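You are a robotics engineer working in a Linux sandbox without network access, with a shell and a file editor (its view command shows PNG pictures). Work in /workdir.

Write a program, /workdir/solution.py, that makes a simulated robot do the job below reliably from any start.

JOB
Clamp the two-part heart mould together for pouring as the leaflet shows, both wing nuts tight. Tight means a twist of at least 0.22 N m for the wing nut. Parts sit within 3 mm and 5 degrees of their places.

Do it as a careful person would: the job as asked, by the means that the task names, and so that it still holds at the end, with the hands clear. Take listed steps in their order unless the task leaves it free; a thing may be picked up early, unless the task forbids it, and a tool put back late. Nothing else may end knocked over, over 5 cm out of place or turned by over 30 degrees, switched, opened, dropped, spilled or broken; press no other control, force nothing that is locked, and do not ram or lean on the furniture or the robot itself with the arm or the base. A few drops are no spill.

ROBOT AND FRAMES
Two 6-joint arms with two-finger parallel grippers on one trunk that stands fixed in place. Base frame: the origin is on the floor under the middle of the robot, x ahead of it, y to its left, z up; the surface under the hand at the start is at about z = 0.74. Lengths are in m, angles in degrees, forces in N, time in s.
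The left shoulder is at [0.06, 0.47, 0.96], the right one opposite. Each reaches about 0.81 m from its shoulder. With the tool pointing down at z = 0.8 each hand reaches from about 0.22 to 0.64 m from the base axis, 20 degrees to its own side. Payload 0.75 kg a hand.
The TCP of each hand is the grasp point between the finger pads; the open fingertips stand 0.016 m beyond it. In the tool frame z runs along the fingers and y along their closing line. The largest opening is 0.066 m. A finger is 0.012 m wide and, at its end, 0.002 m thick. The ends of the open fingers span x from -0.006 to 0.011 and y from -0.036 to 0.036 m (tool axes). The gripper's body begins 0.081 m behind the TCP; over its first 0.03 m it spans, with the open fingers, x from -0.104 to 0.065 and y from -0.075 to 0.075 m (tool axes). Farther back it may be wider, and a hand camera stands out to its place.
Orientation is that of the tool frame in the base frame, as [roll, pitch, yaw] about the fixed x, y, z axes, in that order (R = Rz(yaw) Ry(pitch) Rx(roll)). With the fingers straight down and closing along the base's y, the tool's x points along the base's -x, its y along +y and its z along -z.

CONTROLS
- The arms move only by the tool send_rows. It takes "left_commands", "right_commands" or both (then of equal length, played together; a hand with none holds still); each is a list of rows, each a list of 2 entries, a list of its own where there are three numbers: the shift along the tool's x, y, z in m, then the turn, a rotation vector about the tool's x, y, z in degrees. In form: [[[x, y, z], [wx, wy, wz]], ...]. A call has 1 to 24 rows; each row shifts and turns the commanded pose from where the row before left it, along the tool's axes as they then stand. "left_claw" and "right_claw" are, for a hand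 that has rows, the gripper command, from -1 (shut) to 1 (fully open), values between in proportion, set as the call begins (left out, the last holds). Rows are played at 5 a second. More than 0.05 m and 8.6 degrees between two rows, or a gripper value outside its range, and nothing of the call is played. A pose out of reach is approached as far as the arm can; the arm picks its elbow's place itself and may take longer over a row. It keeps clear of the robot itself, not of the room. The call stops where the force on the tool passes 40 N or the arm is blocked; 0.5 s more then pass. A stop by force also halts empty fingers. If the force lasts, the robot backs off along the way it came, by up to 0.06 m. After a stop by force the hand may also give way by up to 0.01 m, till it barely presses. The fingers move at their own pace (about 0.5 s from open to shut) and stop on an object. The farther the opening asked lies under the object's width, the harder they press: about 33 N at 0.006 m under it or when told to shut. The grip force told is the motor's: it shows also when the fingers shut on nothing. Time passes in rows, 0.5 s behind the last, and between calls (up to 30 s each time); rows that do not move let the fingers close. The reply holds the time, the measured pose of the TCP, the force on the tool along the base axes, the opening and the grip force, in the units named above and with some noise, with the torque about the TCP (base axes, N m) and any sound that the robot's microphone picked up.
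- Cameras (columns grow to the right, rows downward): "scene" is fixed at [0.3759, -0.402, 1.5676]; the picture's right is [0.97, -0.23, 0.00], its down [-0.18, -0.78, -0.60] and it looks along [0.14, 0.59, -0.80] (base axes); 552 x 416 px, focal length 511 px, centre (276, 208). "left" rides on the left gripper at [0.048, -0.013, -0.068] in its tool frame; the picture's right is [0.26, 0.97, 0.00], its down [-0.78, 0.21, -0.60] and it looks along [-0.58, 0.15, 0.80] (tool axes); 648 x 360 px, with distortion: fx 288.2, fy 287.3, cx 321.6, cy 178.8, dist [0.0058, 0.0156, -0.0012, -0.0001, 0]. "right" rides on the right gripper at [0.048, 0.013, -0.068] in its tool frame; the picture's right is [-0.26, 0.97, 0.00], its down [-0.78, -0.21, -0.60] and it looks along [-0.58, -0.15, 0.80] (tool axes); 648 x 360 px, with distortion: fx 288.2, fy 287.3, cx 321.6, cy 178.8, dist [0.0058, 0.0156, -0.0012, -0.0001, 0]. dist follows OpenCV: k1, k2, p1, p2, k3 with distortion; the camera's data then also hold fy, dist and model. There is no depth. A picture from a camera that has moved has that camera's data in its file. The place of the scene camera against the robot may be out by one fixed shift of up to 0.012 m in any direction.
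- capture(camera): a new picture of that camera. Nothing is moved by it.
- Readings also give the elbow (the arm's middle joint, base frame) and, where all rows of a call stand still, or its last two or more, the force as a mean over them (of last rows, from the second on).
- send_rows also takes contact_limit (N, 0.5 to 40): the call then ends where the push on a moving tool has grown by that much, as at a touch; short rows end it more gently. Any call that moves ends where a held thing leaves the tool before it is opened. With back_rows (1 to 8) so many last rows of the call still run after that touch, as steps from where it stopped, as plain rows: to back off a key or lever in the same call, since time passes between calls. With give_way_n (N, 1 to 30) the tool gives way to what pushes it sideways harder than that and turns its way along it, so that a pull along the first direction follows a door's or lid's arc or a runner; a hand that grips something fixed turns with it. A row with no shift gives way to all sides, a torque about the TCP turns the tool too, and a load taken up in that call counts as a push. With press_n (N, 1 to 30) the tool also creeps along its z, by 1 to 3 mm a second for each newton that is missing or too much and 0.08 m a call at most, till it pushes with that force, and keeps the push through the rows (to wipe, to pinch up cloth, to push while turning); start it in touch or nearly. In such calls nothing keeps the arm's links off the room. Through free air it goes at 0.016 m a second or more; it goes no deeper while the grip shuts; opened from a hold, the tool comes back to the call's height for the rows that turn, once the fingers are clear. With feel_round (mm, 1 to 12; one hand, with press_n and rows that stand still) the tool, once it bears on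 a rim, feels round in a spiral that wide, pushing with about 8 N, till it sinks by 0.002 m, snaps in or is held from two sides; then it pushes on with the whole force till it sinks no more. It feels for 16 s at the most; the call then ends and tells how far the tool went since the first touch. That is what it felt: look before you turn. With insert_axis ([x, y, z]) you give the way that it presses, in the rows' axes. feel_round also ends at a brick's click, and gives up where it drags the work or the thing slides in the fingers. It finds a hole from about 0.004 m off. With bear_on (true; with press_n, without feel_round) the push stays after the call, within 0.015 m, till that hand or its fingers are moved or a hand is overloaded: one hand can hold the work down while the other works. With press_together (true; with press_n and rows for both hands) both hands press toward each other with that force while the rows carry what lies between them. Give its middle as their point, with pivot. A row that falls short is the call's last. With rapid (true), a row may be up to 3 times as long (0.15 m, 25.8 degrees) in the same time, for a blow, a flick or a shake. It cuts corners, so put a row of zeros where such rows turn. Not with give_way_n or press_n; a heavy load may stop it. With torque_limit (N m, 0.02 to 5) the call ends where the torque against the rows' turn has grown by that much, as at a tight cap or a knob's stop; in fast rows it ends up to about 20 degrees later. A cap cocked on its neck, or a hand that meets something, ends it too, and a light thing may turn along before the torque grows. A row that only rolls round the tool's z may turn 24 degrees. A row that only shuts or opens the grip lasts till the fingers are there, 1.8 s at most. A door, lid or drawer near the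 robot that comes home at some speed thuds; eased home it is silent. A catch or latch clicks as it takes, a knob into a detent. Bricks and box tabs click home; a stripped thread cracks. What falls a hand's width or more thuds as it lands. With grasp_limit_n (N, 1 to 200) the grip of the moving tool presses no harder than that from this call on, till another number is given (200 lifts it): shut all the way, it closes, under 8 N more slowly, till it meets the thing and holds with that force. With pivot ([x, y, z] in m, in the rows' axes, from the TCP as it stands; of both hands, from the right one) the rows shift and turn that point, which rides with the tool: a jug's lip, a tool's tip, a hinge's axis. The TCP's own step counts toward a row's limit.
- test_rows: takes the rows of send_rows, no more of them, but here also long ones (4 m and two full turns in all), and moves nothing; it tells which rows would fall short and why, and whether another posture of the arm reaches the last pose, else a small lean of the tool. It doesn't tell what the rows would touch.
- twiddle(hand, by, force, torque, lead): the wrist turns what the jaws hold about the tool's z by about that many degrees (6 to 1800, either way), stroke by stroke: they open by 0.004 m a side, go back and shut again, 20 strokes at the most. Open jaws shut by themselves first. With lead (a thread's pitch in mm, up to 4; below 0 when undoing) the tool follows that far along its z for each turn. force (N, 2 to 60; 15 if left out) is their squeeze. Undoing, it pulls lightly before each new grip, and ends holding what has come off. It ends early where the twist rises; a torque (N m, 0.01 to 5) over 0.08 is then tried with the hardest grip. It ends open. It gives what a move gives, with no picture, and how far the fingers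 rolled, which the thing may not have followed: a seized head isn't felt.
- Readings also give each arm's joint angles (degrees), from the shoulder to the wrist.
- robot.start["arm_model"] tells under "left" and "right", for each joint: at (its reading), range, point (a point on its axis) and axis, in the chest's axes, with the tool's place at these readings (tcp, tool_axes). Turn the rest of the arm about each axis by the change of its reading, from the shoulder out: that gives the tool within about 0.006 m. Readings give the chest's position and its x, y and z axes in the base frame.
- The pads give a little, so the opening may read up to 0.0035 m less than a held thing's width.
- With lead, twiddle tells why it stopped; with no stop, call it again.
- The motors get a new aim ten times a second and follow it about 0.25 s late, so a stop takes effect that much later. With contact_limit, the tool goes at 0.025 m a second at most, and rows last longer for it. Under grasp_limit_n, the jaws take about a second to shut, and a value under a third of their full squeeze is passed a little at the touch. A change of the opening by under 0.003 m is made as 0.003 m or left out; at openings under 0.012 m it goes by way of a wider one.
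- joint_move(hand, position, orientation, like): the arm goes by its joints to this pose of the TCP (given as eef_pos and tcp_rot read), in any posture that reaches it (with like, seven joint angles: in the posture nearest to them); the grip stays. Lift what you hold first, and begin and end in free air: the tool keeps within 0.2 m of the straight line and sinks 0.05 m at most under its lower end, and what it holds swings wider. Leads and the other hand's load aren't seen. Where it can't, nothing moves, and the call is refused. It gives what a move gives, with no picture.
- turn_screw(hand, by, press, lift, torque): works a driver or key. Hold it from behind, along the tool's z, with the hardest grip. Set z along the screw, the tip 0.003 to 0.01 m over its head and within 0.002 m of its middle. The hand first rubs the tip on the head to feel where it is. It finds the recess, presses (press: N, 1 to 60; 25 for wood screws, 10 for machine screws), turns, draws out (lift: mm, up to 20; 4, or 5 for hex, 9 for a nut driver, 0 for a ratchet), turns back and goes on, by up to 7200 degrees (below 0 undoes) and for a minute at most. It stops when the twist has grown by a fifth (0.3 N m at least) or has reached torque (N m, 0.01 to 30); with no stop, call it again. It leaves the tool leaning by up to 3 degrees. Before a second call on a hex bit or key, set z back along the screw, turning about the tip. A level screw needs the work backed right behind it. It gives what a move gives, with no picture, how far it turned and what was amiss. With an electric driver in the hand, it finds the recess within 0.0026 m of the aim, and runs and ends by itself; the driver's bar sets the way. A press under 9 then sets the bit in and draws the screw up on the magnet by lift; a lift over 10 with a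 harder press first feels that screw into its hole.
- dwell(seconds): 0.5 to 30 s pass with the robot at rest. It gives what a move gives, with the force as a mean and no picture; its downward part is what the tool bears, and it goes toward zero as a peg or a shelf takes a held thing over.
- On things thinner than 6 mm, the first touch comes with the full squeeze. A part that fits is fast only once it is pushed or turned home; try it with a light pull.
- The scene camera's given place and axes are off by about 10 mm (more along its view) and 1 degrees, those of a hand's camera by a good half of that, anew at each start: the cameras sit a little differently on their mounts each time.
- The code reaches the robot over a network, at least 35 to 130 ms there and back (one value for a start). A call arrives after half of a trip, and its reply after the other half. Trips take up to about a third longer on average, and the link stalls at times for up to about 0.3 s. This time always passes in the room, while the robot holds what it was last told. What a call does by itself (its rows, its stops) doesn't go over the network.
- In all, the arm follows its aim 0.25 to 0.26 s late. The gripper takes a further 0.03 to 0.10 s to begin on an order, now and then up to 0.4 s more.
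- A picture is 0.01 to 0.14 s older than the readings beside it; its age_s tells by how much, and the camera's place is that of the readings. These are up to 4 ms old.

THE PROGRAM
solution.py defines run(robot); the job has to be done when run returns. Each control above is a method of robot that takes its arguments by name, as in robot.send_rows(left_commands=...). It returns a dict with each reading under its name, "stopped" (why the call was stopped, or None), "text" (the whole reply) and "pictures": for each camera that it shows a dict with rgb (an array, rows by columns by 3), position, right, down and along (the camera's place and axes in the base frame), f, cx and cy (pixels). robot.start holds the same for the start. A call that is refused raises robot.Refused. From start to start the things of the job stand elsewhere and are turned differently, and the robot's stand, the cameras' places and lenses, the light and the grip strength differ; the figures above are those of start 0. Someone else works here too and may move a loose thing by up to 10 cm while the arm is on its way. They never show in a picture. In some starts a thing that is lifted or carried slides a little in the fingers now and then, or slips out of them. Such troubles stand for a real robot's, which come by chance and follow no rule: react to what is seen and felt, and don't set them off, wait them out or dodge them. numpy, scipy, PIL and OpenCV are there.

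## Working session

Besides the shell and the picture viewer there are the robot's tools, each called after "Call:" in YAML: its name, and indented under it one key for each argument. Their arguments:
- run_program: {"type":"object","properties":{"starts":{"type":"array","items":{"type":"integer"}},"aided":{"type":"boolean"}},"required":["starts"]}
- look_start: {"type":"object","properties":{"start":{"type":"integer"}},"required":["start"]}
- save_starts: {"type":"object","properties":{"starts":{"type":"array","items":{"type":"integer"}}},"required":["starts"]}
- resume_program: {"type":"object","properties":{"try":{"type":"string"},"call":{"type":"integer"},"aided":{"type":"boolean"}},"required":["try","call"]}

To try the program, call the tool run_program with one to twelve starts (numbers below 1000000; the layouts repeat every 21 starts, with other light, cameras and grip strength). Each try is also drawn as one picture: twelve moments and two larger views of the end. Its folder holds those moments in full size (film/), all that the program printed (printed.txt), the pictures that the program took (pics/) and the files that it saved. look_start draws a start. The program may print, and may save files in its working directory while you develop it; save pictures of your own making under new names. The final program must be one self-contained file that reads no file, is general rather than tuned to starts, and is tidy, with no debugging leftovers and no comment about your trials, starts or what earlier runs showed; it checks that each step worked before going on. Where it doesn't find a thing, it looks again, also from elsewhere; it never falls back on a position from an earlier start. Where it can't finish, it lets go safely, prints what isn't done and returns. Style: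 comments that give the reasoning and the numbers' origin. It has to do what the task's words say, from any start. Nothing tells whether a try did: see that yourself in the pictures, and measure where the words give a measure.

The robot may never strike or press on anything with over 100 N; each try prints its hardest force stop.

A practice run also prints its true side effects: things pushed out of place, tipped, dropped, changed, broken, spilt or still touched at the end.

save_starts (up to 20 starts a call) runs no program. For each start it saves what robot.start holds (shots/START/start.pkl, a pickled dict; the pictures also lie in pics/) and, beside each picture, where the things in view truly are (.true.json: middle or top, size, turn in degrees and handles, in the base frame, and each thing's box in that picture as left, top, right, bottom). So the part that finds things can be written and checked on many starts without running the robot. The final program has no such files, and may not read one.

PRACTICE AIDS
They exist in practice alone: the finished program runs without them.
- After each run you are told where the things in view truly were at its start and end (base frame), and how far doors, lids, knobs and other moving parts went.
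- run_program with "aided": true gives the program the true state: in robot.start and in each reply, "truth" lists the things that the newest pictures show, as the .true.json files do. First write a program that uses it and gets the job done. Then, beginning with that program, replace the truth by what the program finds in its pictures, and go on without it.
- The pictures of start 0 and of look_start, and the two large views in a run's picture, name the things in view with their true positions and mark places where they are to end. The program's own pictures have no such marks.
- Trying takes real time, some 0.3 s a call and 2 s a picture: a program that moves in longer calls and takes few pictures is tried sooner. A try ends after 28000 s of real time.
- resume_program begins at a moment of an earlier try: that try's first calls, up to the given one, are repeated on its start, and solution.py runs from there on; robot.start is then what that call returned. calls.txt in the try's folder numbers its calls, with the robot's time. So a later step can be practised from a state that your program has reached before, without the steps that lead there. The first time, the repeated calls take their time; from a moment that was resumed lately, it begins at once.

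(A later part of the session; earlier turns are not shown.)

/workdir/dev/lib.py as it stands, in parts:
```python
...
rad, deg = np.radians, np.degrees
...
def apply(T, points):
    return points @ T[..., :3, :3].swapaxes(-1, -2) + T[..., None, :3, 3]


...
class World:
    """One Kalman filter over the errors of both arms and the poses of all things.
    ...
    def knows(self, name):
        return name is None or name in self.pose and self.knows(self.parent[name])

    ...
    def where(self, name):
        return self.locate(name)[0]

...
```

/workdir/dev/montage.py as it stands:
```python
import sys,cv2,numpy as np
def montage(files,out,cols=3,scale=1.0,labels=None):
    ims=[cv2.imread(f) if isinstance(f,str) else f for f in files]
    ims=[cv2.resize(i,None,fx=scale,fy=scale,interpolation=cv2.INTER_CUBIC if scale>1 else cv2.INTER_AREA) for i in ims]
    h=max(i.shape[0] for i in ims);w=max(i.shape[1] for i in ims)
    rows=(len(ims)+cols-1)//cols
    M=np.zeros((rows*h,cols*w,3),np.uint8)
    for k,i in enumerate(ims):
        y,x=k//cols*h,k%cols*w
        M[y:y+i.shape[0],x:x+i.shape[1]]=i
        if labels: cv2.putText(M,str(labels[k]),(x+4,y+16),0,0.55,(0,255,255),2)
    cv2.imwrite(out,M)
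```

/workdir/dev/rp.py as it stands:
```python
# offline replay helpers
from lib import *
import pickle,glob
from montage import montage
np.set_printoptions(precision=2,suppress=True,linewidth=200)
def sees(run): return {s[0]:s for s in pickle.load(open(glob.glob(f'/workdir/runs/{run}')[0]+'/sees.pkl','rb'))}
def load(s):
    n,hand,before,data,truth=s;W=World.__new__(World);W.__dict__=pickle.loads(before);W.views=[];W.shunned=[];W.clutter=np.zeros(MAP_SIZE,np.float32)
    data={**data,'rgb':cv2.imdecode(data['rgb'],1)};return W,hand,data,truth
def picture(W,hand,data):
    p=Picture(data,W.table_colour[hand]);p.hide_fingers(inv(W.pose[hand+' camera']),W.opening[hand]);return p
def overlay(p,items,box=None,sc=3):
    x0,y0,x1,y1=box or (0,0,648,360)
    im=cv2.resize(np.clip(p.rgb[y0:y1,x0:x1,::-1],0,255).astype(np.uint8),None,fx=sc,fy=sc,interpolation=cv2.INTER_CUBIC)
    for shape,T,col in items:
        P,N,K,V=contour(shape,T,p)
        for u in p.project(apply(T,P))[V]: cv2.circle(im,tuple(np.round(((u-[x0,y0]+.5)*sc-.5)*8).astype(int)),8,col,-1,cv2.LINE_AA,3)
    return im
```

```bash
cd /workdir/dev; awk '$1>=255' /workdir/runs/035_start0/out.txt | cut -c1-200
```

```text
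 257   see l pink!:0.08/38 bar:0.67/74[ 4.3 -2.3  0.2 -0.   0.1]
 257 travel 1 0.012
 260   see l pink!:0.16/37 bar:0.74/77[ 4.3 -2.3  0.2 -0.   0.1]
 261   advance [(0.5, -0.2, 0.9)]
 261   align [0.9]
 264   advance [(-0.8, 5.6, 8.8), (0.4, 2.2, 4.7), (0.8, 0.2, -0.1)]
 264   align [0.9]
 265 width 0.0436
 269   see l base!:0.60/12 bar^:0.51/62[ 3.1  4.2 -1.6  0.   3.1]
 269 destination [0.36 0.28 0.74] False
 269 travel 3 0.012
 274   upset bar
 274   see l bar^:0.85/59[ 3.3 -2.6 -1.5  0.  -3.6]
 276   advance [(-0.1, -0.4, 10.9), (-0.3, -0.3, -0.2)]
 280   advance [(-0.4, 0.1, 3.6), (0.5, -0.2, 1.4), (1.1, -0.7, 1.0), (1.2, -0.7, 1.0)]
 286   see l base:0.88/25[ 4.  -1.6 -0.1 -0.   0.1] bar:0.90/75[ 3.2 -2.3  0.  -0.3  0. ]
 286 route bar left 0.1 False [ 5.  0. 18.] 5.0
 286 travel 2 0.012
 290   see l base:0.88/126[ 4.  -1.7 -0.1 -0.   0.1] bar:0.91/136[ 3.2 -2.   0.  -0.3  0. ]
 291 travel 1 0.012
 294   see l bar:0.99/148[ 3.2 -2.2  0.  -0.2  0. ]
 294 travel 1 0.012
 297   see l bar:0.97/150[ 3.2 -2.2  0.  -0.2  0. ]
 298   advance [(-0.1, -0.1, -0.5)]
 298   align [0.1]
 301   advance [(1.0, -1.2, 9.5), (-0.4, -0.1, 3.0), (0.7, 0.1, -0.7)]
 301   align [0.8]
 302 width 0.0429
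 306   see l bar^:0.97/135[ 3.7 -2.4 -0.1  0.3  0.3]
 306 destination [0.36 0.28 0.74] False
 306 travel 1 0.012
 309   see l bar^:0.96/134[ 4.  -2.4 -0.1  0.3  0.1]
 311   advance [(-0.4, 0.1, 11.6), (-0.7, -0.2, -0.3)]
 313   advance [(0.0, 0.0, 2.9), (0.6, 0.0, 0.2)]
 319   see l bar:0.98/148[ 3.8 -1.9 -0.   0.3  0. ]
 319 route bar left 0.1 False [ 5.  0. 18.] 5.0
 319 travel 1 0.012
 322   see l base:0.89/124[ 4.  -1.7 -0.1 -0.   0.1] bar:0.90/124[ 3.7 -1.7  0.   0.3  0. ]
 322 travel 1 0.012
 325   see l bar:0.98/148[ 3.7 -1.7  0.   0.4  0. ]
 325 travel 1 0.012
 328   see l bar!:0.00/151
 328 TROUBLE bar does not show
 330 travel 1 0.012
 334   see l bar!:0.00/220
 334 travel 1 0.012
 337   see l base:0.77/46[ 4.  -1.7 -0.1 -0.   0.1] pink!:0.40/78 bar!:0.00/220
 337 travel 1 0.012
 340   see l base:0.82/43[ 4.  -1.7 -0.1 -0.   0.1] bar!:0.00/220
 340 TROUBLE bar is not where it was
 340 travel 1 0.012
 343   see l base:0.92/22[ 4.  -1.7 -0.1 -0.   0.1] nut 1:0.87/44 bar:0.93/220[ 0.8 -3.9 -4.8 -0.   1.5]
 343 route bar left 11.1 True [75.  0. 22.] 15.0
 343 travel 1 0.012
 346   see l bar:0.86/72[ 2.7 -2.  -2.3 -0.1  0.7]
 346 travel 1 0.012
 349   see l bar:0.93/77[ 3.5 -1.4 -0.7 -0.   0.4]
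 350   advance [(0.2, 0.7, 0.1)]
 350   align [0.7]
 353   advance [(2.8, -0.1, 9.6), (1.0, 0.2, 3.7), (0.4, 0.5, -0.0)]
 353   align [0.7]
 354 width 0.0429
 358   see l bar^:0.93/62[ 4.1 -0.7  0.6  0.1  0.4]
 358 destination [0.3  0.28 0.74] False
 358 travel 1 0.012
 361   see l bar^:0.94/62[ 4.1 -1.  -0.4 -0.1 -0.4]
 363   advance [(0.2, 0.1, 10.7), (-0.3, 0.4, -0.2)]
 365   advance [(-0.5, 0.7, 3.6), (-0.6, 0.7, 0.4)]
 371   see l bar:0.98/74[ 3.8 -0.8 -0.  -0.5  0. ]
 371 route bar left 0.1 False [ 2.  0. 19.] 5.0
 371 travel 1 0.012
 374   see l base:0.93/112[ 3.9 -2.  -0.1 -0.1  0.1]
 375 travel 1 0.012
 378   see l bar:0.98/152[ 3.8 -0.7 -0.  -0.4  0. ]
 378 travel 1 0.012
 381   see l bar:0.97/152[ 3.8 -0.7 -0.  -0.5  0. ]
 382   advance [(-0.1, 0.1, -0.0)]
 382   align [0.2]
 385   advance [(1.2, 0.1, 9.6), (1.3, 0.3, 3.4), (0.0, -0.5, 0.2)]
 385   align [0.5]
 386 width 0.0429
 390   see l bar^:0.93/137[ 4.2 -1.   0.2  0.4  0.2]
 390 destination [0.49 0.13 0.79] True
 390 travel 2 0.012
 391 STOP stopped (left hand): the held thing left the tool; the commanded pose is now the measured one
 392 TROUBLE bar slipped out
 394 travel 1 0.012
 395 travel 1 0.012
 399   see r base:0.90/215[ 3.8 -2.1 -0.1 -0.1  0.1] pink!:0.01/89 blue:0.94/207 block:0.62/40
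 399 travel 1 0.012
 402   see r base:0.89/47[ 3.8 -2.1 -0.1 -0.1  0.1] pink!:0.13/25 blue:0.77/40 block:0.96/126 funnel:0.93/127 nut 1:0.91/37
 402 travel 1 0.012
 405   see r base:0.68/79[ 3.8 -2.1 -0.1 -0.1  0.1] blue:0.95/57 block:0.83/166 nut 2:0.86/36 bar:0.70/125[ 454.7 -221.    13.3   77.7    4.8]
 405 route bar left inf False [-11.   0.  19.] 50.0
 405 TROUBLE bar is out of reach
 407 travel 1 0.012
 408 travel 1 0.012
 412   see l bar!:0.22/220
 412 travel 1 0.012
 415   see l bar:0.58/203[ 451.6 -289.7    3.6   80.1   12.2]
 415 route bar left inf False [-11.   0.  19.] 50.0
 415 TROUBLE bar is out of reach
 417 travel 1 0.012
 418 travel 1 0.012
 421   see r bar!:0.38/220
 421 travel 1 0.012
 424   upset bar
 424   see r bar:0.49/220[ 447.  -279.4    5.2   81.    15.7]
 424 route bar left inf False [-11.   0.  19.] 50.0
 424 TROUBLE bar is out of reach
 426 travel 1 0.012
 429   see r bar:0.52/220[ 447.4 -279.1    5.4   81.    16.4]
 429 route bar left inf False [-11.   0.  19.] 50.0
 429 TROUBLE bar is out of reach
 429 END t=416.6 real=642
```

```bash
cd /workdir/dev; cat mo.py | head -20; awk '$1>=640 && $1<=681' /workdir/runs/035_start14/out.txt | cut -c1-220; python3 mo.py 035_start14 668 672 693 698 731 762
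```

```text
# mo.py run n n ... [run n n ...]   (crop=x0,y0,x1,y1 in 648x360 px)
import sys,cv2,glob
from montage import montage
ims=[];crop=None
for a in sys.argv[1:]:
    if a.startswith('crop='): crop=[int(int(v)*1.5) for v in a[5:].split(',')]
    elif '_' in a: d=glob.glob('/workdir/runs/'+a)[0]
    else:
        im=cv2.imread(f'{d}/v{int(a):04d}.jpg')
        if crop: im=im[crop[1]:crop[3],crop[0]:crop[2]].copy();cv2.putText(im,a,(4,22),0,.8,(255,255,255),2)
        ims.append(im)
w=ims[0].shape[1];cols=2 if len(ims)<=4 and not crop else 3 if len(ims)<=9 and not crop else 4
montage(ims,'/workdir/view/a.png',cols,min(1.5,1600/cols/w))
 640   step 26 2.5 0.0239 [0.01, -0.03, 0.37]
 641   step 31 4.0 0.0241 [-0.09, -0.08, 0.56]
 642 STOP stopped (left hand): the held thing left the tool; the commanded pose is now the measured one
 646 ===== funnel t=800.1 real=1559
 646 route funnel right 1.7 False [-0. -0. 54.] 20.0
 646 travel 1 0.012
 648 travel 1 0.012
 651   see r funnel:0.97/187[-8.2 -2.5  0.2  0.   0. ]
 651 travel 1 0.012
 654   see r funnel:0.96/192[-8.2 -2.5  0.2  0.   0. ]
 655   advance [(-0.1, 0.9, -0.3)]
 655   align [1.0]
 658   advance [(1.5, 3.8, 9.1), (0.3, 2.1, 4.0), (0.2, -0.1, 0.1)]
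 658   align [0.2]
 659 width 0.047
 663   see r funnel^:0.88/146[-8.  -2.4  0.   0.   0.4]
 663 destination [0.42 0.01 0.78] True
 663 travel 2 0.012
 667   see r blue!:0.42/54 funnel^:0.86/146[-5.9 -2.   0.   0.   0.3]
 668   advance [(0.9, 0.2, 0.3)]
 670   see r blue!:0.15/40 funnel^:0.82/146[-5.5 -2.6 -0.6  0.   0.4]
 671   advance [(-0.3, 1.0, 1.1)]
 672   align [1.1, 0.2]
 674   advance [(0.6, 0.6, 19.6), (1.4, 1.3, 19.3)]
 675   feel [-0.41  0.37] [ 1.24  1.13 15.53] 2.1
 676   feel [ 0.07 -0.77] [-0.09 -0.37 15.06] 2.2
 677   feel [0.58 0.76] [ 1.22  2.31 15.59] 1.2
 678   feel [-1.08 -0.19] [ 0.48  1.13 15.01] 2.5
 679   feel [ 1.04 -0.66] [-0.78 -0.21 14.62] 3.0
 680   feel [-0.35  1.3 ] [ 1.15  3.49 15.03] 1.5
 681   feel [-0.67 -1.29] [-1.87 -1.05 13.71] 1.4[ WARN:0@0.018] global loadsave.cpp:275 findDecoder imread_('/workdir/runs/035_start14/v0668.jpg'): can't open/read file: check file path/integrity
[ WARN:0@0.018] global loadsave.cpp:275 findDecoder imread_('/workdir/runs/035_start14/v0672.jpg'): can't open/read file: check file path/integrity
Traceback (most recent call last):
  File "/workdir/dev/mo.py", line 12, in <module>
    w=ims[0].shape[1];cols=2 if len(ims)<=4 and not crop else 3 if len(ims)<=9 and not crop else 4
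      ^^^^^^^^^^^^
AttributeError: 'NoneType' object has no attribute 'shape'
```

```bash
cd /workdir/dev; python3 mo.py 035_start14 663 667 670 693 698 731 736 762 798
```

```text
(no output)
```

View /workdir/view/a.png

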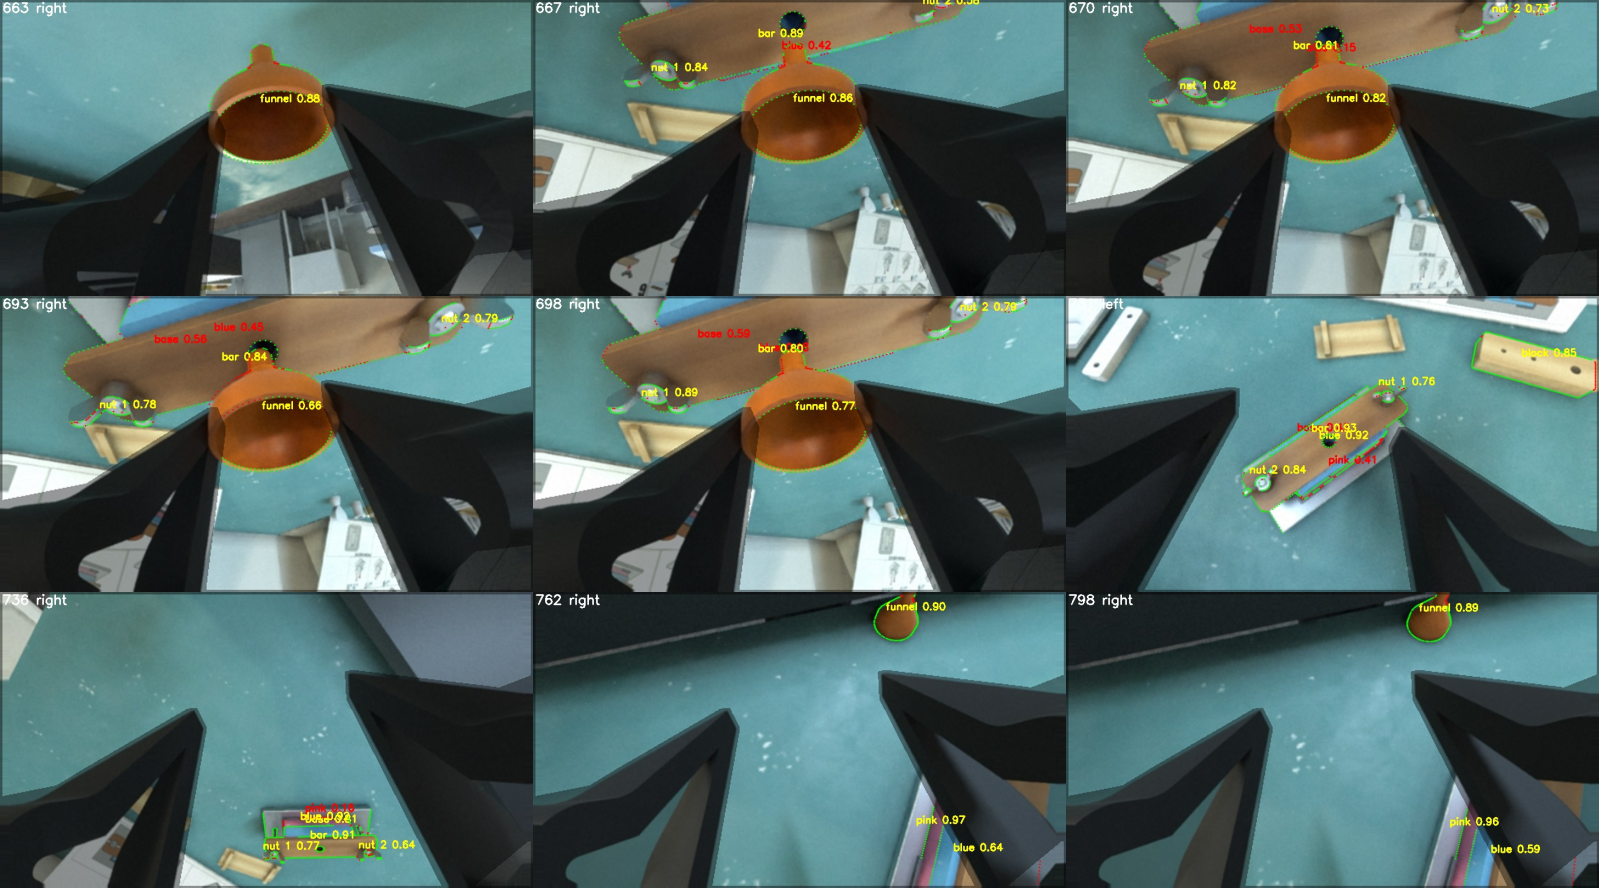

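```bash
cd /workdir/dev; cat > t1.py <<'E'
import pickle,numpy as np,sys
np.set_printoptions(precision=1,suppress=True,linewidth=200)
from lib import *
d='/workdir/runs/035_start14'
L=pickle.load(open(d+'/log.pkl','rb'))
S=pickle.load(open(d+'/sees.pkl','rb'))
for n,h,before,data,truth in S:
    if 660<=n<=740:
        W=World.__new__(World);W.__dict__=pickle.loads(before)
        t={x['name']:x for x in truth}
        f=t.get('pouring funnel');b=t.get('clamp bar');bl=t.get('blue mould half')
        if f and b:
            print(n,(np.array(f['centre'])-b['centre'])*1e3,f['tilt'],{k:v for k,v in f.items() if k not in('name','centre','box','size')}, (np.array(bl['centre'])-b['centre'])*1e3 if bl else None)
            if W.knows('funnel'):
                T=W.where('funnel');print('   est axis',deg(T[:2,2]),'tip',(T[:3,3]-apply(W.where('bar'),np.array([[0,0,.004]]))[0])*1e3,'lean dir',W.where('right')[:3,2], W.where('right')[:3,1])
for n,name,k,rep in L:
    if 659<=n<=736: print(n,name,rep.get('right_grip_width'),rep.get('right_contact_force'),end=' | ')
E
OMP_NUM_THREADS=1 python3 t1.py
```

```text
663 [  24. -291.    5.] 0 {'yaw': 13.0, 'tilt': 0, 'foot_top_z': [0.774, 0.824]} [  2.   0. -13.]
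   est axis [-0.6  0.6] tip [  22.4 -290.2  -19.5] lean dir [-0.1 -0.3 -0.9] [ 0.9 -0.3  0. ]
667 [ 2.  0. 52.] 0 {'yaw': 175.0, 'tilt': 0, 'foot_top_z': [0.821, 0.871]} [  2.   0. -13.]
   est axis [-0.1 -0.1] tip [ 1.5  1.2 27.6] lean dir [ 0.2  0.3 -0.9] [-0.8  0.6  0. ]
670 [ 2.  0. 38.] 0 {'yaw': 175.0, 'tilt': 0, 'foot_top_z': [0.807, 0.857]} [  2.   0. -13.]
   est axis [-0.3  0.2] tip [ 2.6  0.1 12.8] lean dir [ 0.2  0.3 -0.9] [-0.8  0.6  0. ]
693 [ 2.  0. 28.] 2 {'yaw': -179.0, 'tilt': 2, 'foot_top_z': [0.796, 0.849]} [  2.   0. -13.]
   est axis [ 0.3 -0.5] tip [ 1.6  1.4 -2.4] lean dir [ 0.2  0.3 -0.9] [-0.8  0.6  0. ]
698 [ 3.  1. 38.] 1 {'yaw': -179.0, 'tilt': 1, 'foot_top_z': [0.806, 0.858]} [  2.   0. -13.]
   est axis [0.1 0.2] tip [ 2.4  1.  13.5] lean dir [ 0.2  0.3 -0.9] [-0.8  0.6  0. ]
731 [-153. -452.  216.] 31 {'yaw': 141.0, 'tilt': 31, 'foot_top_z': [0.975, 1.045]} [  2.   0. -13.]
736 [-235.   38.  -29.] 180 {'yaw': -159.0, 'tilt': 180, 'foot_top_z': [0.74, 0.79]} [  2.   0. -13.]
739 [-235.   38.  -29.] 180 {'yaw': -159.0, 'tilt': 180, 'foot_top_z': [0.74, 0.79]} [  2.   0. -13.]
659 send_rows 0.047 [0.3, 0.8, 3.6] | 660 joint_move 0.047 [1.3, 1.0, -6.7] | 661 joint_move 0.047 [0.7, 0.1, -5.1] | 662 dwell 0.047 [0.8, 0.6, -5.1] | 663 capture None None | 664 joint_move 0.047 [-9.1, -11.0, -2.2] | 665 joint_move 0.047 [1.1, 1.7, 3.5] | 666 dwell 0.047 [1.0, 1.8, 3.5] | 667 capture None None | 668 joint_move 0.047 [0.3, 1.1, 3.7] | 669 dwell 0.047 [0.5, 0.8, 2.6] | 670 capture None None | 671 joint_move 0.047 [0.9, 0.7, 3.2] | 672 joint_move 0.047 [-0.8, -0.8, 2.4] | 673 joint_move 0.047 [1.4, 0.8, 3.0] | 674 joint_move 0.047 [0.5, 1.6, 6.2] | 675 joint_move 0.047 [-0.5, 0.7, 6.1] | 676 joint_move 0.047 [1.0, 1.5, 6.5] | 677 joint_move 0.047 [-4.3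, -4.9, 6.7] | 678 joint_move 0.047 [2.1, 2.3, 9.8] | 679 joint_move 0.047 [-4.0, -3.5, 10.0] | 680 joint_move 0.047 [-1.3, -0.5, 6.3] | 681 joint_move 0.0473 [-2.7, -2.6, 6.2] | 682 joint_move 0.047 [-1.0, -2.1, 7.3] | 683 joint_move 0.047 [-2.8, -2.2, 8.0] | 684 joint_move 0.0468 [-2.4, -2.5, 5.2] | 685 joint_move 0.0468 [2.3, 5.0, 10.0] | 686 joint_move 0.0468 [-0.4, 0.8, 6.6] | 687 joint_move 0.0468 [1.1, 3.0, 5.3] | 688 joint_move 0.0468 [1.0, 2.0, 9.7] | 689 joint_move 0.0466 [-2.8, -3.2, 8.5] | 690 joint_move 0.0466 [-3.0, -3.1, 6.5] | 691 joint_move 0.0466 [-6.7, -8.2, 4.4] | 692 dwell 0.0466 [0.9, 2.0, 9.6] | 693 capture None None | 694 joint_move 0.0464 [0.7, 0.9, -5.5] | 695 joint_move 0.0464 [0.4, 1.8, -5.9] | 696 joint_move 0.0464 [-9.4, -10.4, 0.5] | 697 dwell 0.0464 [-8.4, -9.6, 0.0] | 698 capture None None | 699 joint_move 0.0464 [9.6, 13.7, -2.1] | 700 joint_move 0.0464 [6.4, 7.9, -3.7] | 701 joint_move 0.0464 [-0.2, 1.3, 3.6] | 702 joint_move 0.0464 [-6.8, -9.1, 0.8] | 703 joint_move 0.0447 [0.7, -0.2, 1.5] | 704 joint_move 0.0445 [-0.2, 0.9, 5.4] | 705 joint_move 0.0445 [-0.5, 0.8, 4.8] | 706 joint_move 0.0441 [0.5, 2.0, 5.0] | 707 joint_move 0.0439 [-4.8, -4.1, 4.6] | 708 joint_move 0.0437 [-5.6, -4.5, 4.2] | 709 joint_move 0.0433 [-4.1, -4.7, 5.4] | 710 joint_move 0.0433 [-0.7, -1.6, 6.4] | 711 joint_move 0.0433 [-2.6, -1.8, 6.2] | 712 joint_move 0.043 [-3.2, 0.1, 6.4] | 713 joint_move 0.043 [-2.6, -0.5, 6.6] | 714 joint_move 0.0433 [-1.2, -0.2, 4.7] | 715 joint_move 0.043 [0.2, 1.9, 6.8] | 716 joint_move 0.043 [-0.2, 0.6, 7.2] | 717 joint_move 0.043 [-3.8, -5.9, 6.0] | 718 joint_move 0.0426 [2.8, 2.9, 2.0] | 719 joint_move 0.042 [-2.8, -2.9, 5.6] | 720 joint_move 0.042 [1.9, 3.4, 7.0] | 721 joint_move 0.0418 [3.2, 6.3, 3.7] | 722 joint_move 0.0407 [-7.7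, -6.5, 4.9] | 723 joint_move 0.0407 [-3.5, -4.8, 3.9] | 724 joint_move 0.0407 [-4.5, -5.9, 3.3] | 725 joint_move 0.0407 [8.9, 12.2, -4.2] | 726 joint_move 0.0407 [8.1, 11.6, -3.7] | 727 joint_move 0.0407 [6.3, 1.5, 0.8] | 728 joint_move 0.0407 [4.8, 1.7, 0.3] | 729 send_rows 0.0407 [5.4, 1.0, 1.0] | 730 dwell 0.0407 [4.2, 0.7, 0.6] | 731 capture None None | 732 joint_move 0.0407 [4.0, 1.3, 0.6] | 733 joint_move 0.0405 [-3.9, -5.0, -2.3] | 734 send_rows 0.0655 [-4.3, -4.1, -2.6] | 735 dwell 0.0655 [-5.0, -4.1, -2.2] | 736 capture None None | 
```

```bash
cd /workdir/dev; awk '$1>=84 && $1<=330' /workdir/runs/035_start9/out.txt | grep -v travel | cut -c1-170
```

```text
  87   advance [(0.3, 0.3, 9.5), (1.0, 0.9, 7.3), (0.7, 0.6, 6.0), (0.7, 1.0, 3.9), (0.6, 1.1, 3.7)]
  89   see r base:0.89/84[-2.6  0.6  0.   0.5  0.2] pink^:0.95/137[-3.1 -0.2  0.9 -0.3  0.1]
  89 left 0.2 proud 1.4
  95   see r base:0.90/123[-2.6  0.6  0.   0.5  0.1] pink:0.95/158[-2.7  0.3 -0.3 -0.3  0.2]
  95 placed? pink True [-0.33 -0.11  0.22 -0.   -0.05  0.17]
  95 ===== pin 1 t=95.6 real=147
  95 route pin 1 right 2.6 False [ 1. -0. 40.] 20.0
  99   see r pin 1:0.88/49[-2.4  0.8  0.1  0.   0.3]
 102   see r pin 1:0.95/64[-2.5  0.8  0.   0.   0.2]
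 103   advance [(0.9, 0.1, 0.5)]
 103   align [1.0]
 106   advance [(-1.7, -2.1, 10.5), (0.0, -1.0, 4.6), (1.0, 0.1, 0.9)]
 110   align [1.2, 1.5, 1.8, 1.0, 0.7]
 111 width 0.0047
 116   see r pin 1^:0.95/62[-2.6  0.4  0.3  0.   0.2]
 116 destination [ 0.35 -0.12  0.76] True
 120   upset pin 1
 120   see r pink:0.75/101[-3.1 -0.  -0.  -0.3  0.1] pin 1^:0.83/68[-4.1 -0.1 -1.8  0.   4.3]
 121   advance [(-0.6, 0.0, -1.3)]
 123   see r pink:0.78/98[-3.2 -0.   0.  -0.3  0.1] pin 1^:0.78/66[-4.5 -0.1 -2.6  0.  -4.6]
 124   advance [(0.3, 1.6, 0.9)]
 127   align [1.6, 2.1, 0.9, 0.7]
 131   advance [(0.3, 0.0, 15.3), (0.3, 0.7, 12.2), (0.4, 0.6, 11.4), (0.5, 0.6, 11.3)]
 132   feel [-0.41  0.37] [-1.01  0.09  7.89] 0.6
 133   feel [ 0.07 -0.77] [-1.09 -0.05  7.8 ] 1.4
 136   see r pink:0.77/88[-3.1 -0.1  0.  -0.2  0.1] pin 1^:0.94/49[-4.2 -0.6 -3.3  0.  -3.9]
 136 left 7.8 proud 7.7
 139   advance [(-0.0, -0.1, 0.0)]
 141   see r pink:0.83/99[-3.2 -0.1  0.1 -0.2  0.1] pin 1^:0.76/63[-4.7 -0.2 -3.3  0.  -3.7]
 142   advance [(-1.1, 0.4, -0.0)]
 148   align [1.1, 3.5, 1.3, 0.8, 1.1, 1.1]
 151   advance [(-0.2, 0.3, 12.8), (-0.3, 0.3, 10.9), (0.1, 0.7, 10.5)]
 152   feel [-0.41  0.37] [-0.2   0.46  7.16] 1.1
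 153   feel [ 0.07 -0.77] [-1.93 -0.84  7.11] 1.3
 156   see r pink:0.74/92[-3.1 -0.1  0.1 -0.2  0.1] pin 1^:0.90/46[-5.4 -0.4 -3.9  0.  -5.3]
 156 left 7.1 proud 7.1
 159   advance [(-0.1, 0.4, 0.3)]
 161   upset pin 1
 161   see r pink:0.80/101[-3.1 -0.1  0.1 -0.2  0. ] pin 1^:0.80/67[-4.5  0.1 -3.2  0.  -2.7]
 163   advance [(0.4, 0.1, 2.2), (-0.2, 0.2, -0.0)]
 163   align [0.3]
 167   advance [(-0.3, -0.4, 14.2), (0.1, 0.1, 11.4), (-0.3, -0.2, 10.6), (-0.2, -0.1, 10.6)]
 168   feel [-0.41  0.37] [-0.33  0.08  7.11] 1.2
 169   feel [ 0.07 -0.77] [-0.43 -0.21  7.12] 1.6
 172   see r pink:0.86/76[-3.1 -0.2  0.1 -0.2  0. ] pin 1^:0.92/46[-5.7  0.2 -3.9  0.  -2.4]
 172 left 7.1 proud 7.0
 175   advance [(0.9, 0.9, 1.2)]
 177   see r pink:0.86/99[-3.1 -0.2  0.1 -0.2  0. ] pin 1^:0.77/65[-5.7 -0.5 -4.2  0.  -2.5]
 179   advance [(-0.0, 0.0, 2.5), (0.3, 0.6, -0.6)]
 179   align [0.7]
 182   advance [(-0.4, 0.1, 13.5), (0.5, 0.8, 10.5), (1.0, 1.2, 10.0)]
 183   feel [-0.41  0.37] [-1.96 -0.8   6.94] 0.0
 184   feel [ 0.07 -0.77] [-1.98 -0.7   6.53] 1.2
 187   see r pink:0.85/78[-3.1 -0.2  0.1 -0.2  0. ] pin 1^:0.90/45[-6.8 -0.3 -4.3  0.  -2.6]
 187 left 6.5 proud 6.6
 189 TROUBLE pin 1 does not go in
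 191 destination [ 0.34 -0.12  0.76] True
 194   see r pink:0.58/101[-3.1 -0.2  0.1 -0.2  0. ] pin 1^:0.86/65[-6.  -0.2 -3.9  0.  -2.7]
 195   advance [(-1.1, 1.1, 0.1)]
 197   see r pink:0.85/100[-3.2 -0.2  0.2 -0.2  0. ] pin 1^:0.80/65[-5.9 -0.6 -4.3  0.  -2.5]
 198   advance [(-1.3, 0.6, 1.2)]
 204   align [1.4, 1.2, 1.9, 0.7, 1.2, 1.1]
 207   advance [(0.3, 1.2, 13.1), (0.4, 1.1, 10.4), (0.5, 1.2, 10.1)]
 208   feel [-0.41  0.37] [0.26 1.11 6.74] 1.6
 209   feel [ 0.07 -0.77] [-2.34 -1.44  6.77] 1.0
 212   see r pink:0.85/80[-3.1 -0.2  0.2  0.8  0. ] pin 1^:0.89/45[-6.4 -1.  -4.2  0.  -2.1]
 212 left 6.8 proud 6.6
 215   advance [(-0.4, 0.5, 0.1)]
 217   see r pink:0.86/101[-3.2 -0.2  0.2  0.8  0. ] pin 1^:0.77/65[-6.3 -1.  -4.2  0.  -2.8]
 219   advance [(-0.7, 1.0, 1.9), (-0.1, 0.0, -0.4)]
 219   align [0.1]
 223   advance [(-0.8, -1.4, 13.2), (-0.3, 0.6, 10.5), (0.6, 1.6, 9.7), (0.6, 1.6, 9.6)]
 224   feel [-0.41  0.37] [-1.82 -0.59  6.36] 0.0
 225   feel [ 0.07 -0.77] [-1.9  -0.77  6.27] 1.2
 228   see r pink:0.73/90[-3.2  0.8  0.2  0.8  0. ] pin 1^:0.88/44[-7.3 -0.3 -4.3  0.  -3.3]
 228 left 6.3 proud 6.4
 231   advance [(-0.1, -0.1, 0.7)]
 233   see r pink:0.83/101[-3.2  0.8  0.2  0.8  0. ] pin 1^:0.68/65[-7.1 -0.7 -4.1  0.  -3.8]
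 234   advance [(-2.2, -0.6, -0.3)]
 236   align [2.3, 1.0, 0.2]
 239   advance [(-0.1, -0.1, 12.5), (-0.7, -0.4, 10.0), (-0.2, -0.0, 9.6)]
 240   feel [-0.41  0.37] [0.66 0.67 6.24] 1.2
 241   feel [ 0.07 -0.77] [-0.91 -2.19  6.44] 0.2
 244   see r pink:0.87/80[-3.2 -0.2  0.2  0.8  0. ] pin 1^:0.82/45[-7.  -0.8 -4.3  0.  -0.1]
 244 left 6.4 proud 6.4
 247   advance [(1.0, -0.2, 1.6)]
 249   see r pink:0.86/103[-3.2 -0.2  0.3  0.8  0. ] pin 1^:0.77/65[-6.2 -0.6 -4.1  0.  -1.8]
 251   advance [(0.5, -0.2, 4.0), (0.2, 0.0, 0.4)]
 251   align [0.2]
 255   advance [(0.1, 0.0, 14.9), (-0.1, -0.1, 12.0), (-0.1, -0.3, 9.8), (0.6, 0.4, 9.4)]
 256   feel [-0.41  0.37] [-0.89  0.1   6.76] 0.7
 257   feel [ 0.07 -0.77] [-0.58 -0.54  6.46] 1.1
 260   see r pink:0.80/82[-3.1 -0.2  0.3  0.8  0. ] pin 1^:0.85/45[-6.7 -0.1 -4.5  0.  -0.4]
 260 left 6.5 proud 6.2
 262 TROUBLE pin 1 does not go in
 264 destination [ 0.42 -0.18  0.74] False
 267   see r pink:0.63/110[-3.1 -0.2  0.3  0.8  0. ] pin 1^:0.78/63[-6.5 -0.2 -4.8  0.  -0.6]
 269   advance [(-0.3, 0.0, 11.3), (-0.1, -0.1, -0.1)]
 271   advance [(-0.1, -0.2, 4.3), (-0.4, -0.2, -0.0)]
 277   see r pink:0.62/119[-4.2 -0.1  0.3  0.7  0. ] pin 1:0.98/79[-4.2 -0.  -0.   0.   0. ]
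 277 route pin 1 right 0.0 False [ 3.  0. 40.] 0.0
 280   see r pin 1:0.94/71[-4.1  0.  -0.   0.   0. ]
 283   see r pin 1:0.95/90[-4.1  0.  -0.   0.   0. ]
 284   advance [(-0.5, 0.1, -0.2)]
 284   align [0.5]
 287   advance [(-0.4, 0.3, 9.2), (0.3, -0.2, 3.1), (0.3, -0.3, 0.2)]
 287   align [0.4]
 288 width 0.0047
 293   see r pin 1^:0.97/40[-3.9  0.5  0.2  0.   0.2]
 293 destination [ 0.34 -0.12  0.76] True
 296   see r pink:0.62/188[-4.2 -0.1  0.4  0.7  0.1] pin 1^:0.95/40[-5.2  0.5  0.2  0.  -0.9]
 297   advance [(-0.6, -0.0, -0.7)]
 299   see r pink:0.55/180[-4.2 -0.1  0.4  0.7  0.1] pin 1^:0.70/40[-4.6  0.1 -0.6  0.   0.1]
 300   advance [(-0.8, 1.5, -0.1)]
 305   align [1.8, 1.8, 1.1, 1.0, 0.9, 0.6]
 308   advance [(0.2, 0.4, 14.4), (0.0, 0.7, 12.6), (0.1, 0.9, 12.2)]
 309   feel [-0.41  0.37] [-0.91 -0.24  6.48] 0.5
 313   advance [(-0.5, -0.1, 7.0), (-0.5, -0.1, 3.6), (0.2, 0.7, 2.6), (0.5, 1.1, 2.6)]
 316   see r pink:0.61/162[-5.2  0.9  0.4  0.7  0.1]
 316 left -0.9 proud -0.6
 322   see r pink!:0.41/197 pin 1:0.81/50[-4.5  0.4  0.4  0.   0.3]
 322 placed? pin 1 True [ 0.14 -0.01 -0.01  0.02  0.31 -0.  ]
 322 ===== pin 2 t=285.9 real=459
 322 route pin 2 right 4.3 False [ 3. -0. 40.] 30.0
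 325   see r pin 2:0.87/49[-4.6  0.4  0.   0.   0.3]
 328   see r pin 2:0.93/63[-4.6  0.4  0.   0.   0.2]
 329   advance [(1.2, 0.7, 1.0)]
```

```bash
cd /workdir/dev; cat ins2.py; python3 ins2.py 035 pin 2>&1 | cut -c1-200 | head -70
```

```text
# true offsets from seat at each "left" line and the following "placed?" line
import sys,glob,re,pickle,numpy as np
np.set_printoptions(precision=1,suppress=True)
NM={'pink':'pink mould half','blue':'blue mould half','bar':'clamp bar','funnel':'pouring funnel','nut':'wing nut','pin':'core pin'}
Z=dict(pink=.762,blue=.781,bar=.794,funnel=.805,nut=.816,pin=.772)
for d in sorted(glob.glob(f'/workdir/runs/{sys.argv[1]}_start*'),key=lambda d:int(d.split('start')[1])):
    L=pickle.load(open(d+'/log.pkl','rb'));TR={n:r['truth'] for n,nm,k,r in L if nm=='capture'};known={}
    for l in open(d+'/out.txt'):
        n=int(l.split()[0]) if l.split() and l.split()[0].isdigit() else None
        if n in TR:
            for t in TR[n]: known[t['name']]=t
        m=re.match(r' *\d+ route (\w+)',l)
        if m: k=m.group(1)
        if re.match(r' *\d+ (left|placed\?) ',l) and k in sys.argv[2:]:
            host=known['pink mould half' if k=='pin' else 'clamp base'];a=np.radians(host['yaw']);R=np.array([[np.cos(a),np.sin(a),0],[-np.sin(a),np.cos(a),0],[0,0,1]])
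            c=[(R@(np.array(t['centre'])-[*host['centre'][:2],Z[k]])*1e3,t['tilt']) for t in TR.get(n,[]) if t['name']==NM[k]]
            print(d.split('start')[1],k,l.strip()[:75],'| true',*[f'{a} {b}' for a,b in c if np.linalg.norm(a)<100])
0 pin 132 left 0.2 proud -0.1 | true [-31.1  -0.4   0. ] 1
0 pin 138 placed? pin 1 True [ 0.    0.06 -0.04 -0.16 -0.03 -0.01] | true [-31.1  -0.4   0. ] 0
0 pin 205 left 0.0 proud -0.0 | true [31.1  0.4  0. ] 0 [-31.    0.6   0. ] 0
0 pin 211 placed? pin 2 True [-0.08 -0.13  0.01  0.17 -0.04 -0.  ] | true [31.1  0.4  0. ] 0 [-31.    0.6   0. ] 0
4 pin 131 left 0.1 proud 0.2 | true [-30.3   0.8   0. ] 0
4 pin 137 placed? pin 1 True [ 0.02  0.08  0.01 -0.11  0.06  0.  ] | true [-30.3   0.8   0. ] 0
4 pin 170 left 0.7 proud 1.3 | true [31.1  0.3  0. ] 1
4 pin 176 placed? pin 2 True [ 0.01  0.05  0.01 -0.09 -0.04 -0.  ] | true [31.1  0.3  0. ] 0
7 pin 139 left 0.4 proud 0.5 | true [31.3 -0.4  0. ] 1
7 pin 145 placed? pin 1 True [ 0.04  0.    0.01 -0.04  0.02 -0.  ] | true [31.3 -0.4  0. ] 0
7 pin 182 left -0.2 proud 0.0 | true [31.3 -0.4  0. ] 0 [-31.4  -0.6   0. ] 1
7 pin 188 placed? pin 2 True [ 0.05 -0.05  0.01  0.08  0.1  -0.01] | true [31.3 -0.4  0. ] 0 [-31.4  -0.6   0. ] 0
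9 pin 136 left 7.8 proud 7.7 | true [31.1  0.4 11. ] 4
9 pin 156 left 7.1 proud 7.1 | true [31.9  1.  11. ] 6
9 pin 172 left 7.1 proud 7.0 | true [30.8  2.7 11. ] 3
9 pin 187 left 6.5 proud 6.6 | true [30.8  2.7 11. ] 3
9 pin 212 left 6.8 proud 6.6 | true [31.3  2.4 11. ] 3
9 pin 228 left 6.3 proud 6.4 | true [29.9  2.6 11. ] 4
9 pin 244 left 6.4 proud 6.4 | true [31.   4.6 11. ] 1
9 pin 260 left 6.5 proud 6.2 | true [30.1  4.  11. ] 1
9 pin 316 left -0.9 proud -0.6 | true [30.8 -0.4  0. ] 0
9 pin 322 placed? pin 1 True [ 0.14 -0.01 -0.01  0.02  0.31 -0.  ] | true [30.8 -0.4  0. ] 0
9 pin 364 left -0.6 proud -0.4 | true [-31.  -1.   0.] 0 [30.8 -0.4  0. ] 0
9 pin 370 placed? pin 2 True [ 0.08  0.04 -0.08 -0.09  0.23  0.  ] | true [-31.  -1.   0.] 0 [30.8 -0.4  0. ] 0
11 pin 102 left -0.2 proud -0.4 | true [-30.  -0.   0.] 2
11 pin 108 placed? pin 1 True [-0.03 -0.09  0.01  0.26 -0.04 -0.01] | true [-31.   -0.1   0. ] 0
11 pin 140 left 9.4 proud 8.4 | true [-31.   -0.1   0. ] 0 [31.   1.1  9. ] 1
11 pin 157 left -0.5 proud -0.4 | true [-31.1   0.9   0. ] 0 [31.   0.1  0. ] 2
11 pin 163 placed? pin 2 True [ 0.01 -0.13 -0.05  0.29 -0.07 -0.  ] | true [-31.1   0.9   0. ] 0 [31.   0.1  0. ] 0
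13 pin 183 left -0.4 proud -0.3 | true [-30.6   0.2   0. ] 1
13 pin 189 placed? pin 1 True [ 0.06 -0.04  0.07  0.1   0.1   0.  ] | true [-30.6   0.2   0. ] 0
13 pin 229 left 0.2 proud -0.1 | true [-30.6   0.2   0. ] 0 [31.6  0.   0. ] 1
13 pin 235 placed? pin 2 True [-0.01 -0.04  0.01  0.07 -0.01  0.  ] | true [-30.6   0.2   0. ] 0 [31.8 -1.   0. ] 0
14 pin 127 left -0.6 proud -0.6 | true [31.4  0.4  0. ] 1
14 pin 133 placed? pin 1 True [ 0.14 -0.12  0.07  0.22  0.19  0.  ] | true [30.8  1.2  0. ] 0
14 pin 177 left -0.9 proud -0.8 | true [31.4  0.4  0. ] 0 [-29.8   0.8   0. ] 2
14 pin 183 placed? pin 2 True [ 0.03 -0.   -0.01 -0.01 -0.01 -0.  ] | true [30.   0.6  0. ] 0 [-31.4  -0.4   0. ] 0
15 pin 101 left -0.8 proud -0.5 | true [-30.5  -0.    0. ] 1
15 pin 107 placed? pin 1 True [ 0.21 -0.06 -0.03  0.08  0.34 -0.01] | true [-30.5  -0.    0. ] 0
15 pin 143 left -0.5 proud -0.2 | true [-31.1  -0.8   0. ] 0 [31.2 -0.7  0. ] 1
15 pin 149 placed? pin 2 True [ 0.05 -0.04  0.03  0.09  0.08  0.  ] | true [-31.1  -0.8   0. ] 0 [31.2 -0.7  0. ] 0
16 pin 128 left 0.5 proud 0.6 | true [31.1  0.3  0. ] 1
16 pin 134 placed? pin 1 True [-0.02  0.02 -0.   -0.07 -0.03 -0.01] | true [31.1  0.3  0. ] 0
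16 pin 172 left 0.3 proud -0.1 | true [-31.1  -0.3   0. ] 3
16 pin 178 placed? pin 2 True [-0.06 -0.01 -0.04  0.02 -0.13 -0.  ] | true [-30.1  -0.2   0. ] 0
17 pin 102 left -0.1 proud 0.3 | true [-30.4  -0.7   0. ] 1
17 pin 108 placed? pin 1 True [-0.05  0.19 -0.04 -0.18 -0.09  0.  ] | true [-30.4  -0.7   0. ] 0
17 pin 144 left -0.3 proud 0.3 | true [-30.4  -0.1   0. ] 0 [31.3 -0.2  0. ] 1
17 pin 150 placed? pin 2 True [ 0.03  0.13 -0.08 -0.23  0.02  0.  ] | true [-30.4  -0.1   0. ] 0 [31.3 -0.2  0. ] 0
18 pin 171 left 0.1 proud 0.1 | true [30.4  0.1  0. ] 0
18 pin 177 placed? pin 1 True [ 0.07 -0.08 -0.01  0.24  0.18  0.  ] | true [30.4  0.1  0. ] 0
18 pin 249 left -0.3 proud -0.2 | true [-31.3   0.2   0. ] 1 [30.4  0.1  0. ] 0
18 pin 255 placed? pin 2 True [ 0.07 -0.   -0.04  0.09  0.17 -0.  ] | true [-31.3   0.2   0. ] 0 [30.4  0.1  0. ] 0
19 pin 143 left 0.5 proud 0.1 | true [-30.5  -0.3   0. ] 0
19 pin 149 placed? pin 1 True [ 0.24  0.33 -0.04 -0.46  0.37 -0.  ] | true [-30.5  -0.3   0. ] 0
19 pin 183 left 0.0 proud 0.1 | true [-30.    0.5   0. ] 0 [31.9  0.7  0. ] 1
19 pin 189 placed? pin 2 True [ 0.03  0.03  0.01  0.02  0.05 -0.  ] | true [-30.    0.5   0. ] 0 [31.9  0.7  0. ] 0
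```

```bash
cd /workdir/dev; python3 mo.py crop=220,20,420,200 035_start9 116 120 123 136 141 161 177 197
```

```text
(no output)
```

View /workdir/view/a.png

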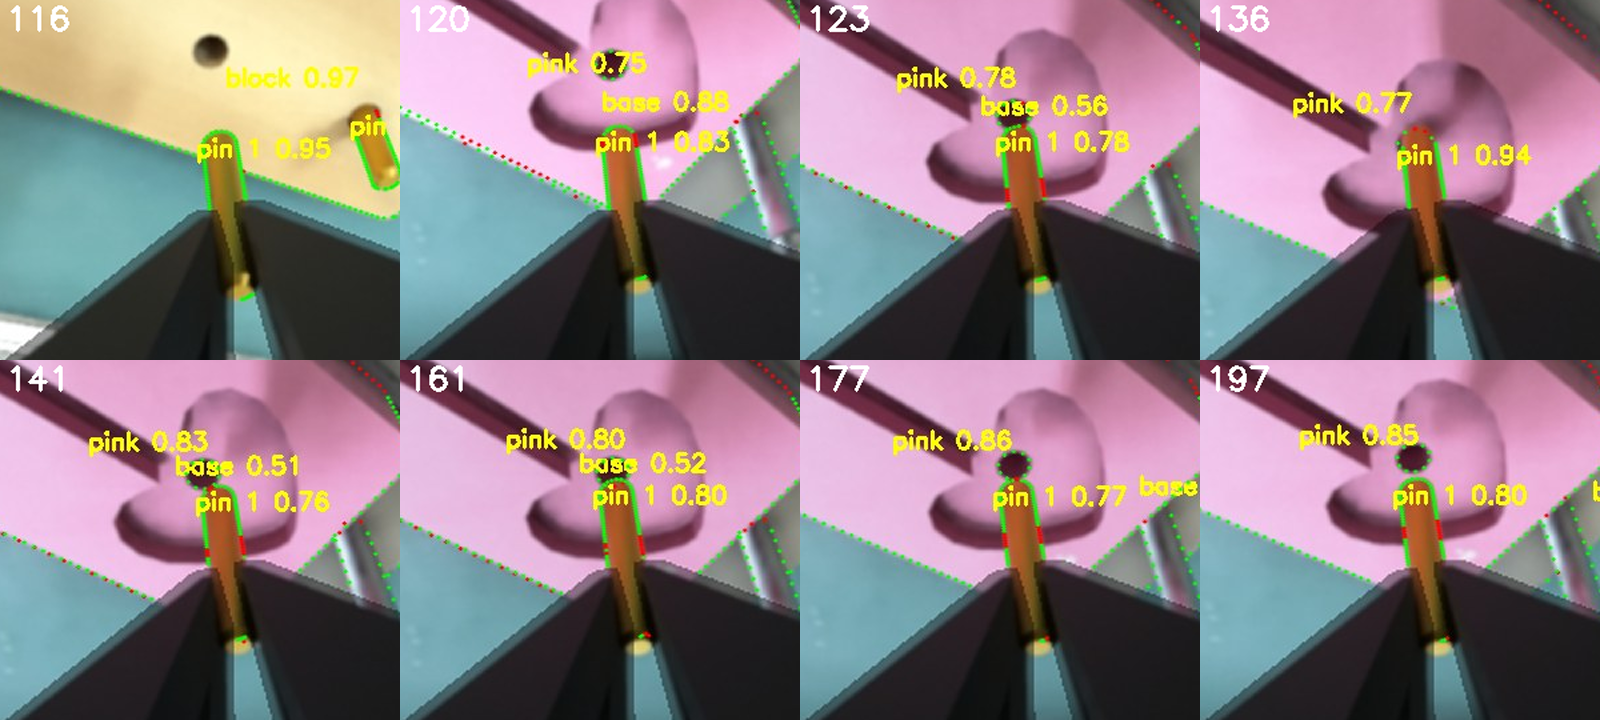

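```bash
cd /workdir/dev; cat pz.py; cat rs.py; OMP_NUM_THREADS=1 python3 pz.py "pin 1" 60 035_start9:116,120,123,141
```

```text
# pz.py name run:n ...  zoomed crops round a thing w/ colour map
from rp import *
import sys
name=sys.argv[1];ims=[];cache={}
half=int(sys.argv[2])
for a in sys.argv[3:]:
    run,ns=a.split(':');S=cache.setdefault(run,None) or sees(run);cache[run]=S
    for n in ns.split(','):
        W,hand,data,truth=load(S[int(n)]);p=picture(W,hand,data)
        T=W.relative(hand+' camera',name)[0] if W.knows(name) else inv(W.where(hand+' camera'))@W.last[name]
        u=p.project(apply(T,shape_of(name).middle[None]))[0].round().astype(int)
        pad=lambda im:cv2.copyMakeBorder(im,300,300,300,300,cv2.BORDER_CONSTANT)[u[1]+300-half:u[1]+300+half,u[0]+300-half:u[0]+300+half]
        a1=cv2.resize(pad(np.clip(p.rgb[...,::-1],0,255).astype(np.uint8)),(260,260),interpolation=cv2.INTER_CUBIC)
        a2=cv2.resize(pad(cv2.cvtColor((p.colours[shape_of(name).colour]*255).astype(np.uint8),cv2.COLOR_GRAY2BGR)),(260,260),interpolation=cv2.INTER_NEAREST)
        cv2.putText(a1,f'{run[-2:]}:{n}',(2,14),0,.5,(255,255,255),1);ims.append(np.hstack([a1,a2]))
montage(ims,'/workdir/view/a.png',3,1)
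# rs.py run name half n0 n n ...: replay sees from n0 (state carried on), show crops round a thing
from rp import *
import sys,lib
lib.note=lambda *a:print('   ',*a)
NAME = {'clamp base': 'base', 'pink mould half': 'pink', 'blue mould half': 'blue', 'clamp bar': 'bar', 'parts block': 'block', 'pouring funnel': 'funnel', 'wing nut': 'nut', 'core pin': 'pin'}
CEN = dict(base=34.5, pink=10, blue=9, bar=4, block=10, funnel=25, nut=10.5, pin=17)
def err(W,n,truth):
    k=kind_of(n);C=[t for t in truth if NAME.get(t['name'])==k]
    if not C or not W.knows(n): return ''
    T=W.where(n);c=apply(T,np.array([[0,0,CEN[k]*MM]]))[0];t=min(C,key=lambda t:np.linalg.norm(c-t['centre']))
    return str(np.r_[(c-t['centre'])*1e3,deg(np.arccos(min(T[2,2],1)))-t['tilt']].round(1))
def replay(run,name,half,ns,carry=True,quiet=False):
    S=sees(run);W=None;ims=[]
    for n in ns:
        W1,hand,data,truth=load(S[n])
        if W is None or not carry: W=W1
        else:
            for h in HANDS: W.moved(h,W1.q[h])
            W.opening=W1.opening
        shown=W.see(hand,data);p=W.picture
        print(n,hand[0],*[f"{m}{'' if s.trusted() else '!'}:{s.support:.2f}/{s.count}/{s.surprise:.0f}{err(W,m,truth)}" for m,s in p.sightings.items() if s.count and (not quiet or m==name)])
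        if not W.knows(name): continue
        T=W.relative(hand+' camera',name)[0];u=p.project(apply(T,shape_of(name).middle[None]))[0].round().astype(int)
        u=np.clip(u,[half,half],[648-half,360-half]);im=overlay(p,[(W.shape(name),T,(0,0,255))],(u[0]-half,u[1]-half,u[0]+half,u[1]+half),130/half)
        cv2.putText(im,str(n),(2,14),0,.5,(255,255,255),1);ims.append(cv2.resize(im,(260,260)))
    return ims
if __name__=='__main__':
    montage(replay(sys.argv[1],sys.argv[2],int(sys.argv[3]),[int(a) for a in sys.argv[4:]]),'/workdir/view/a.png',6,1)
```

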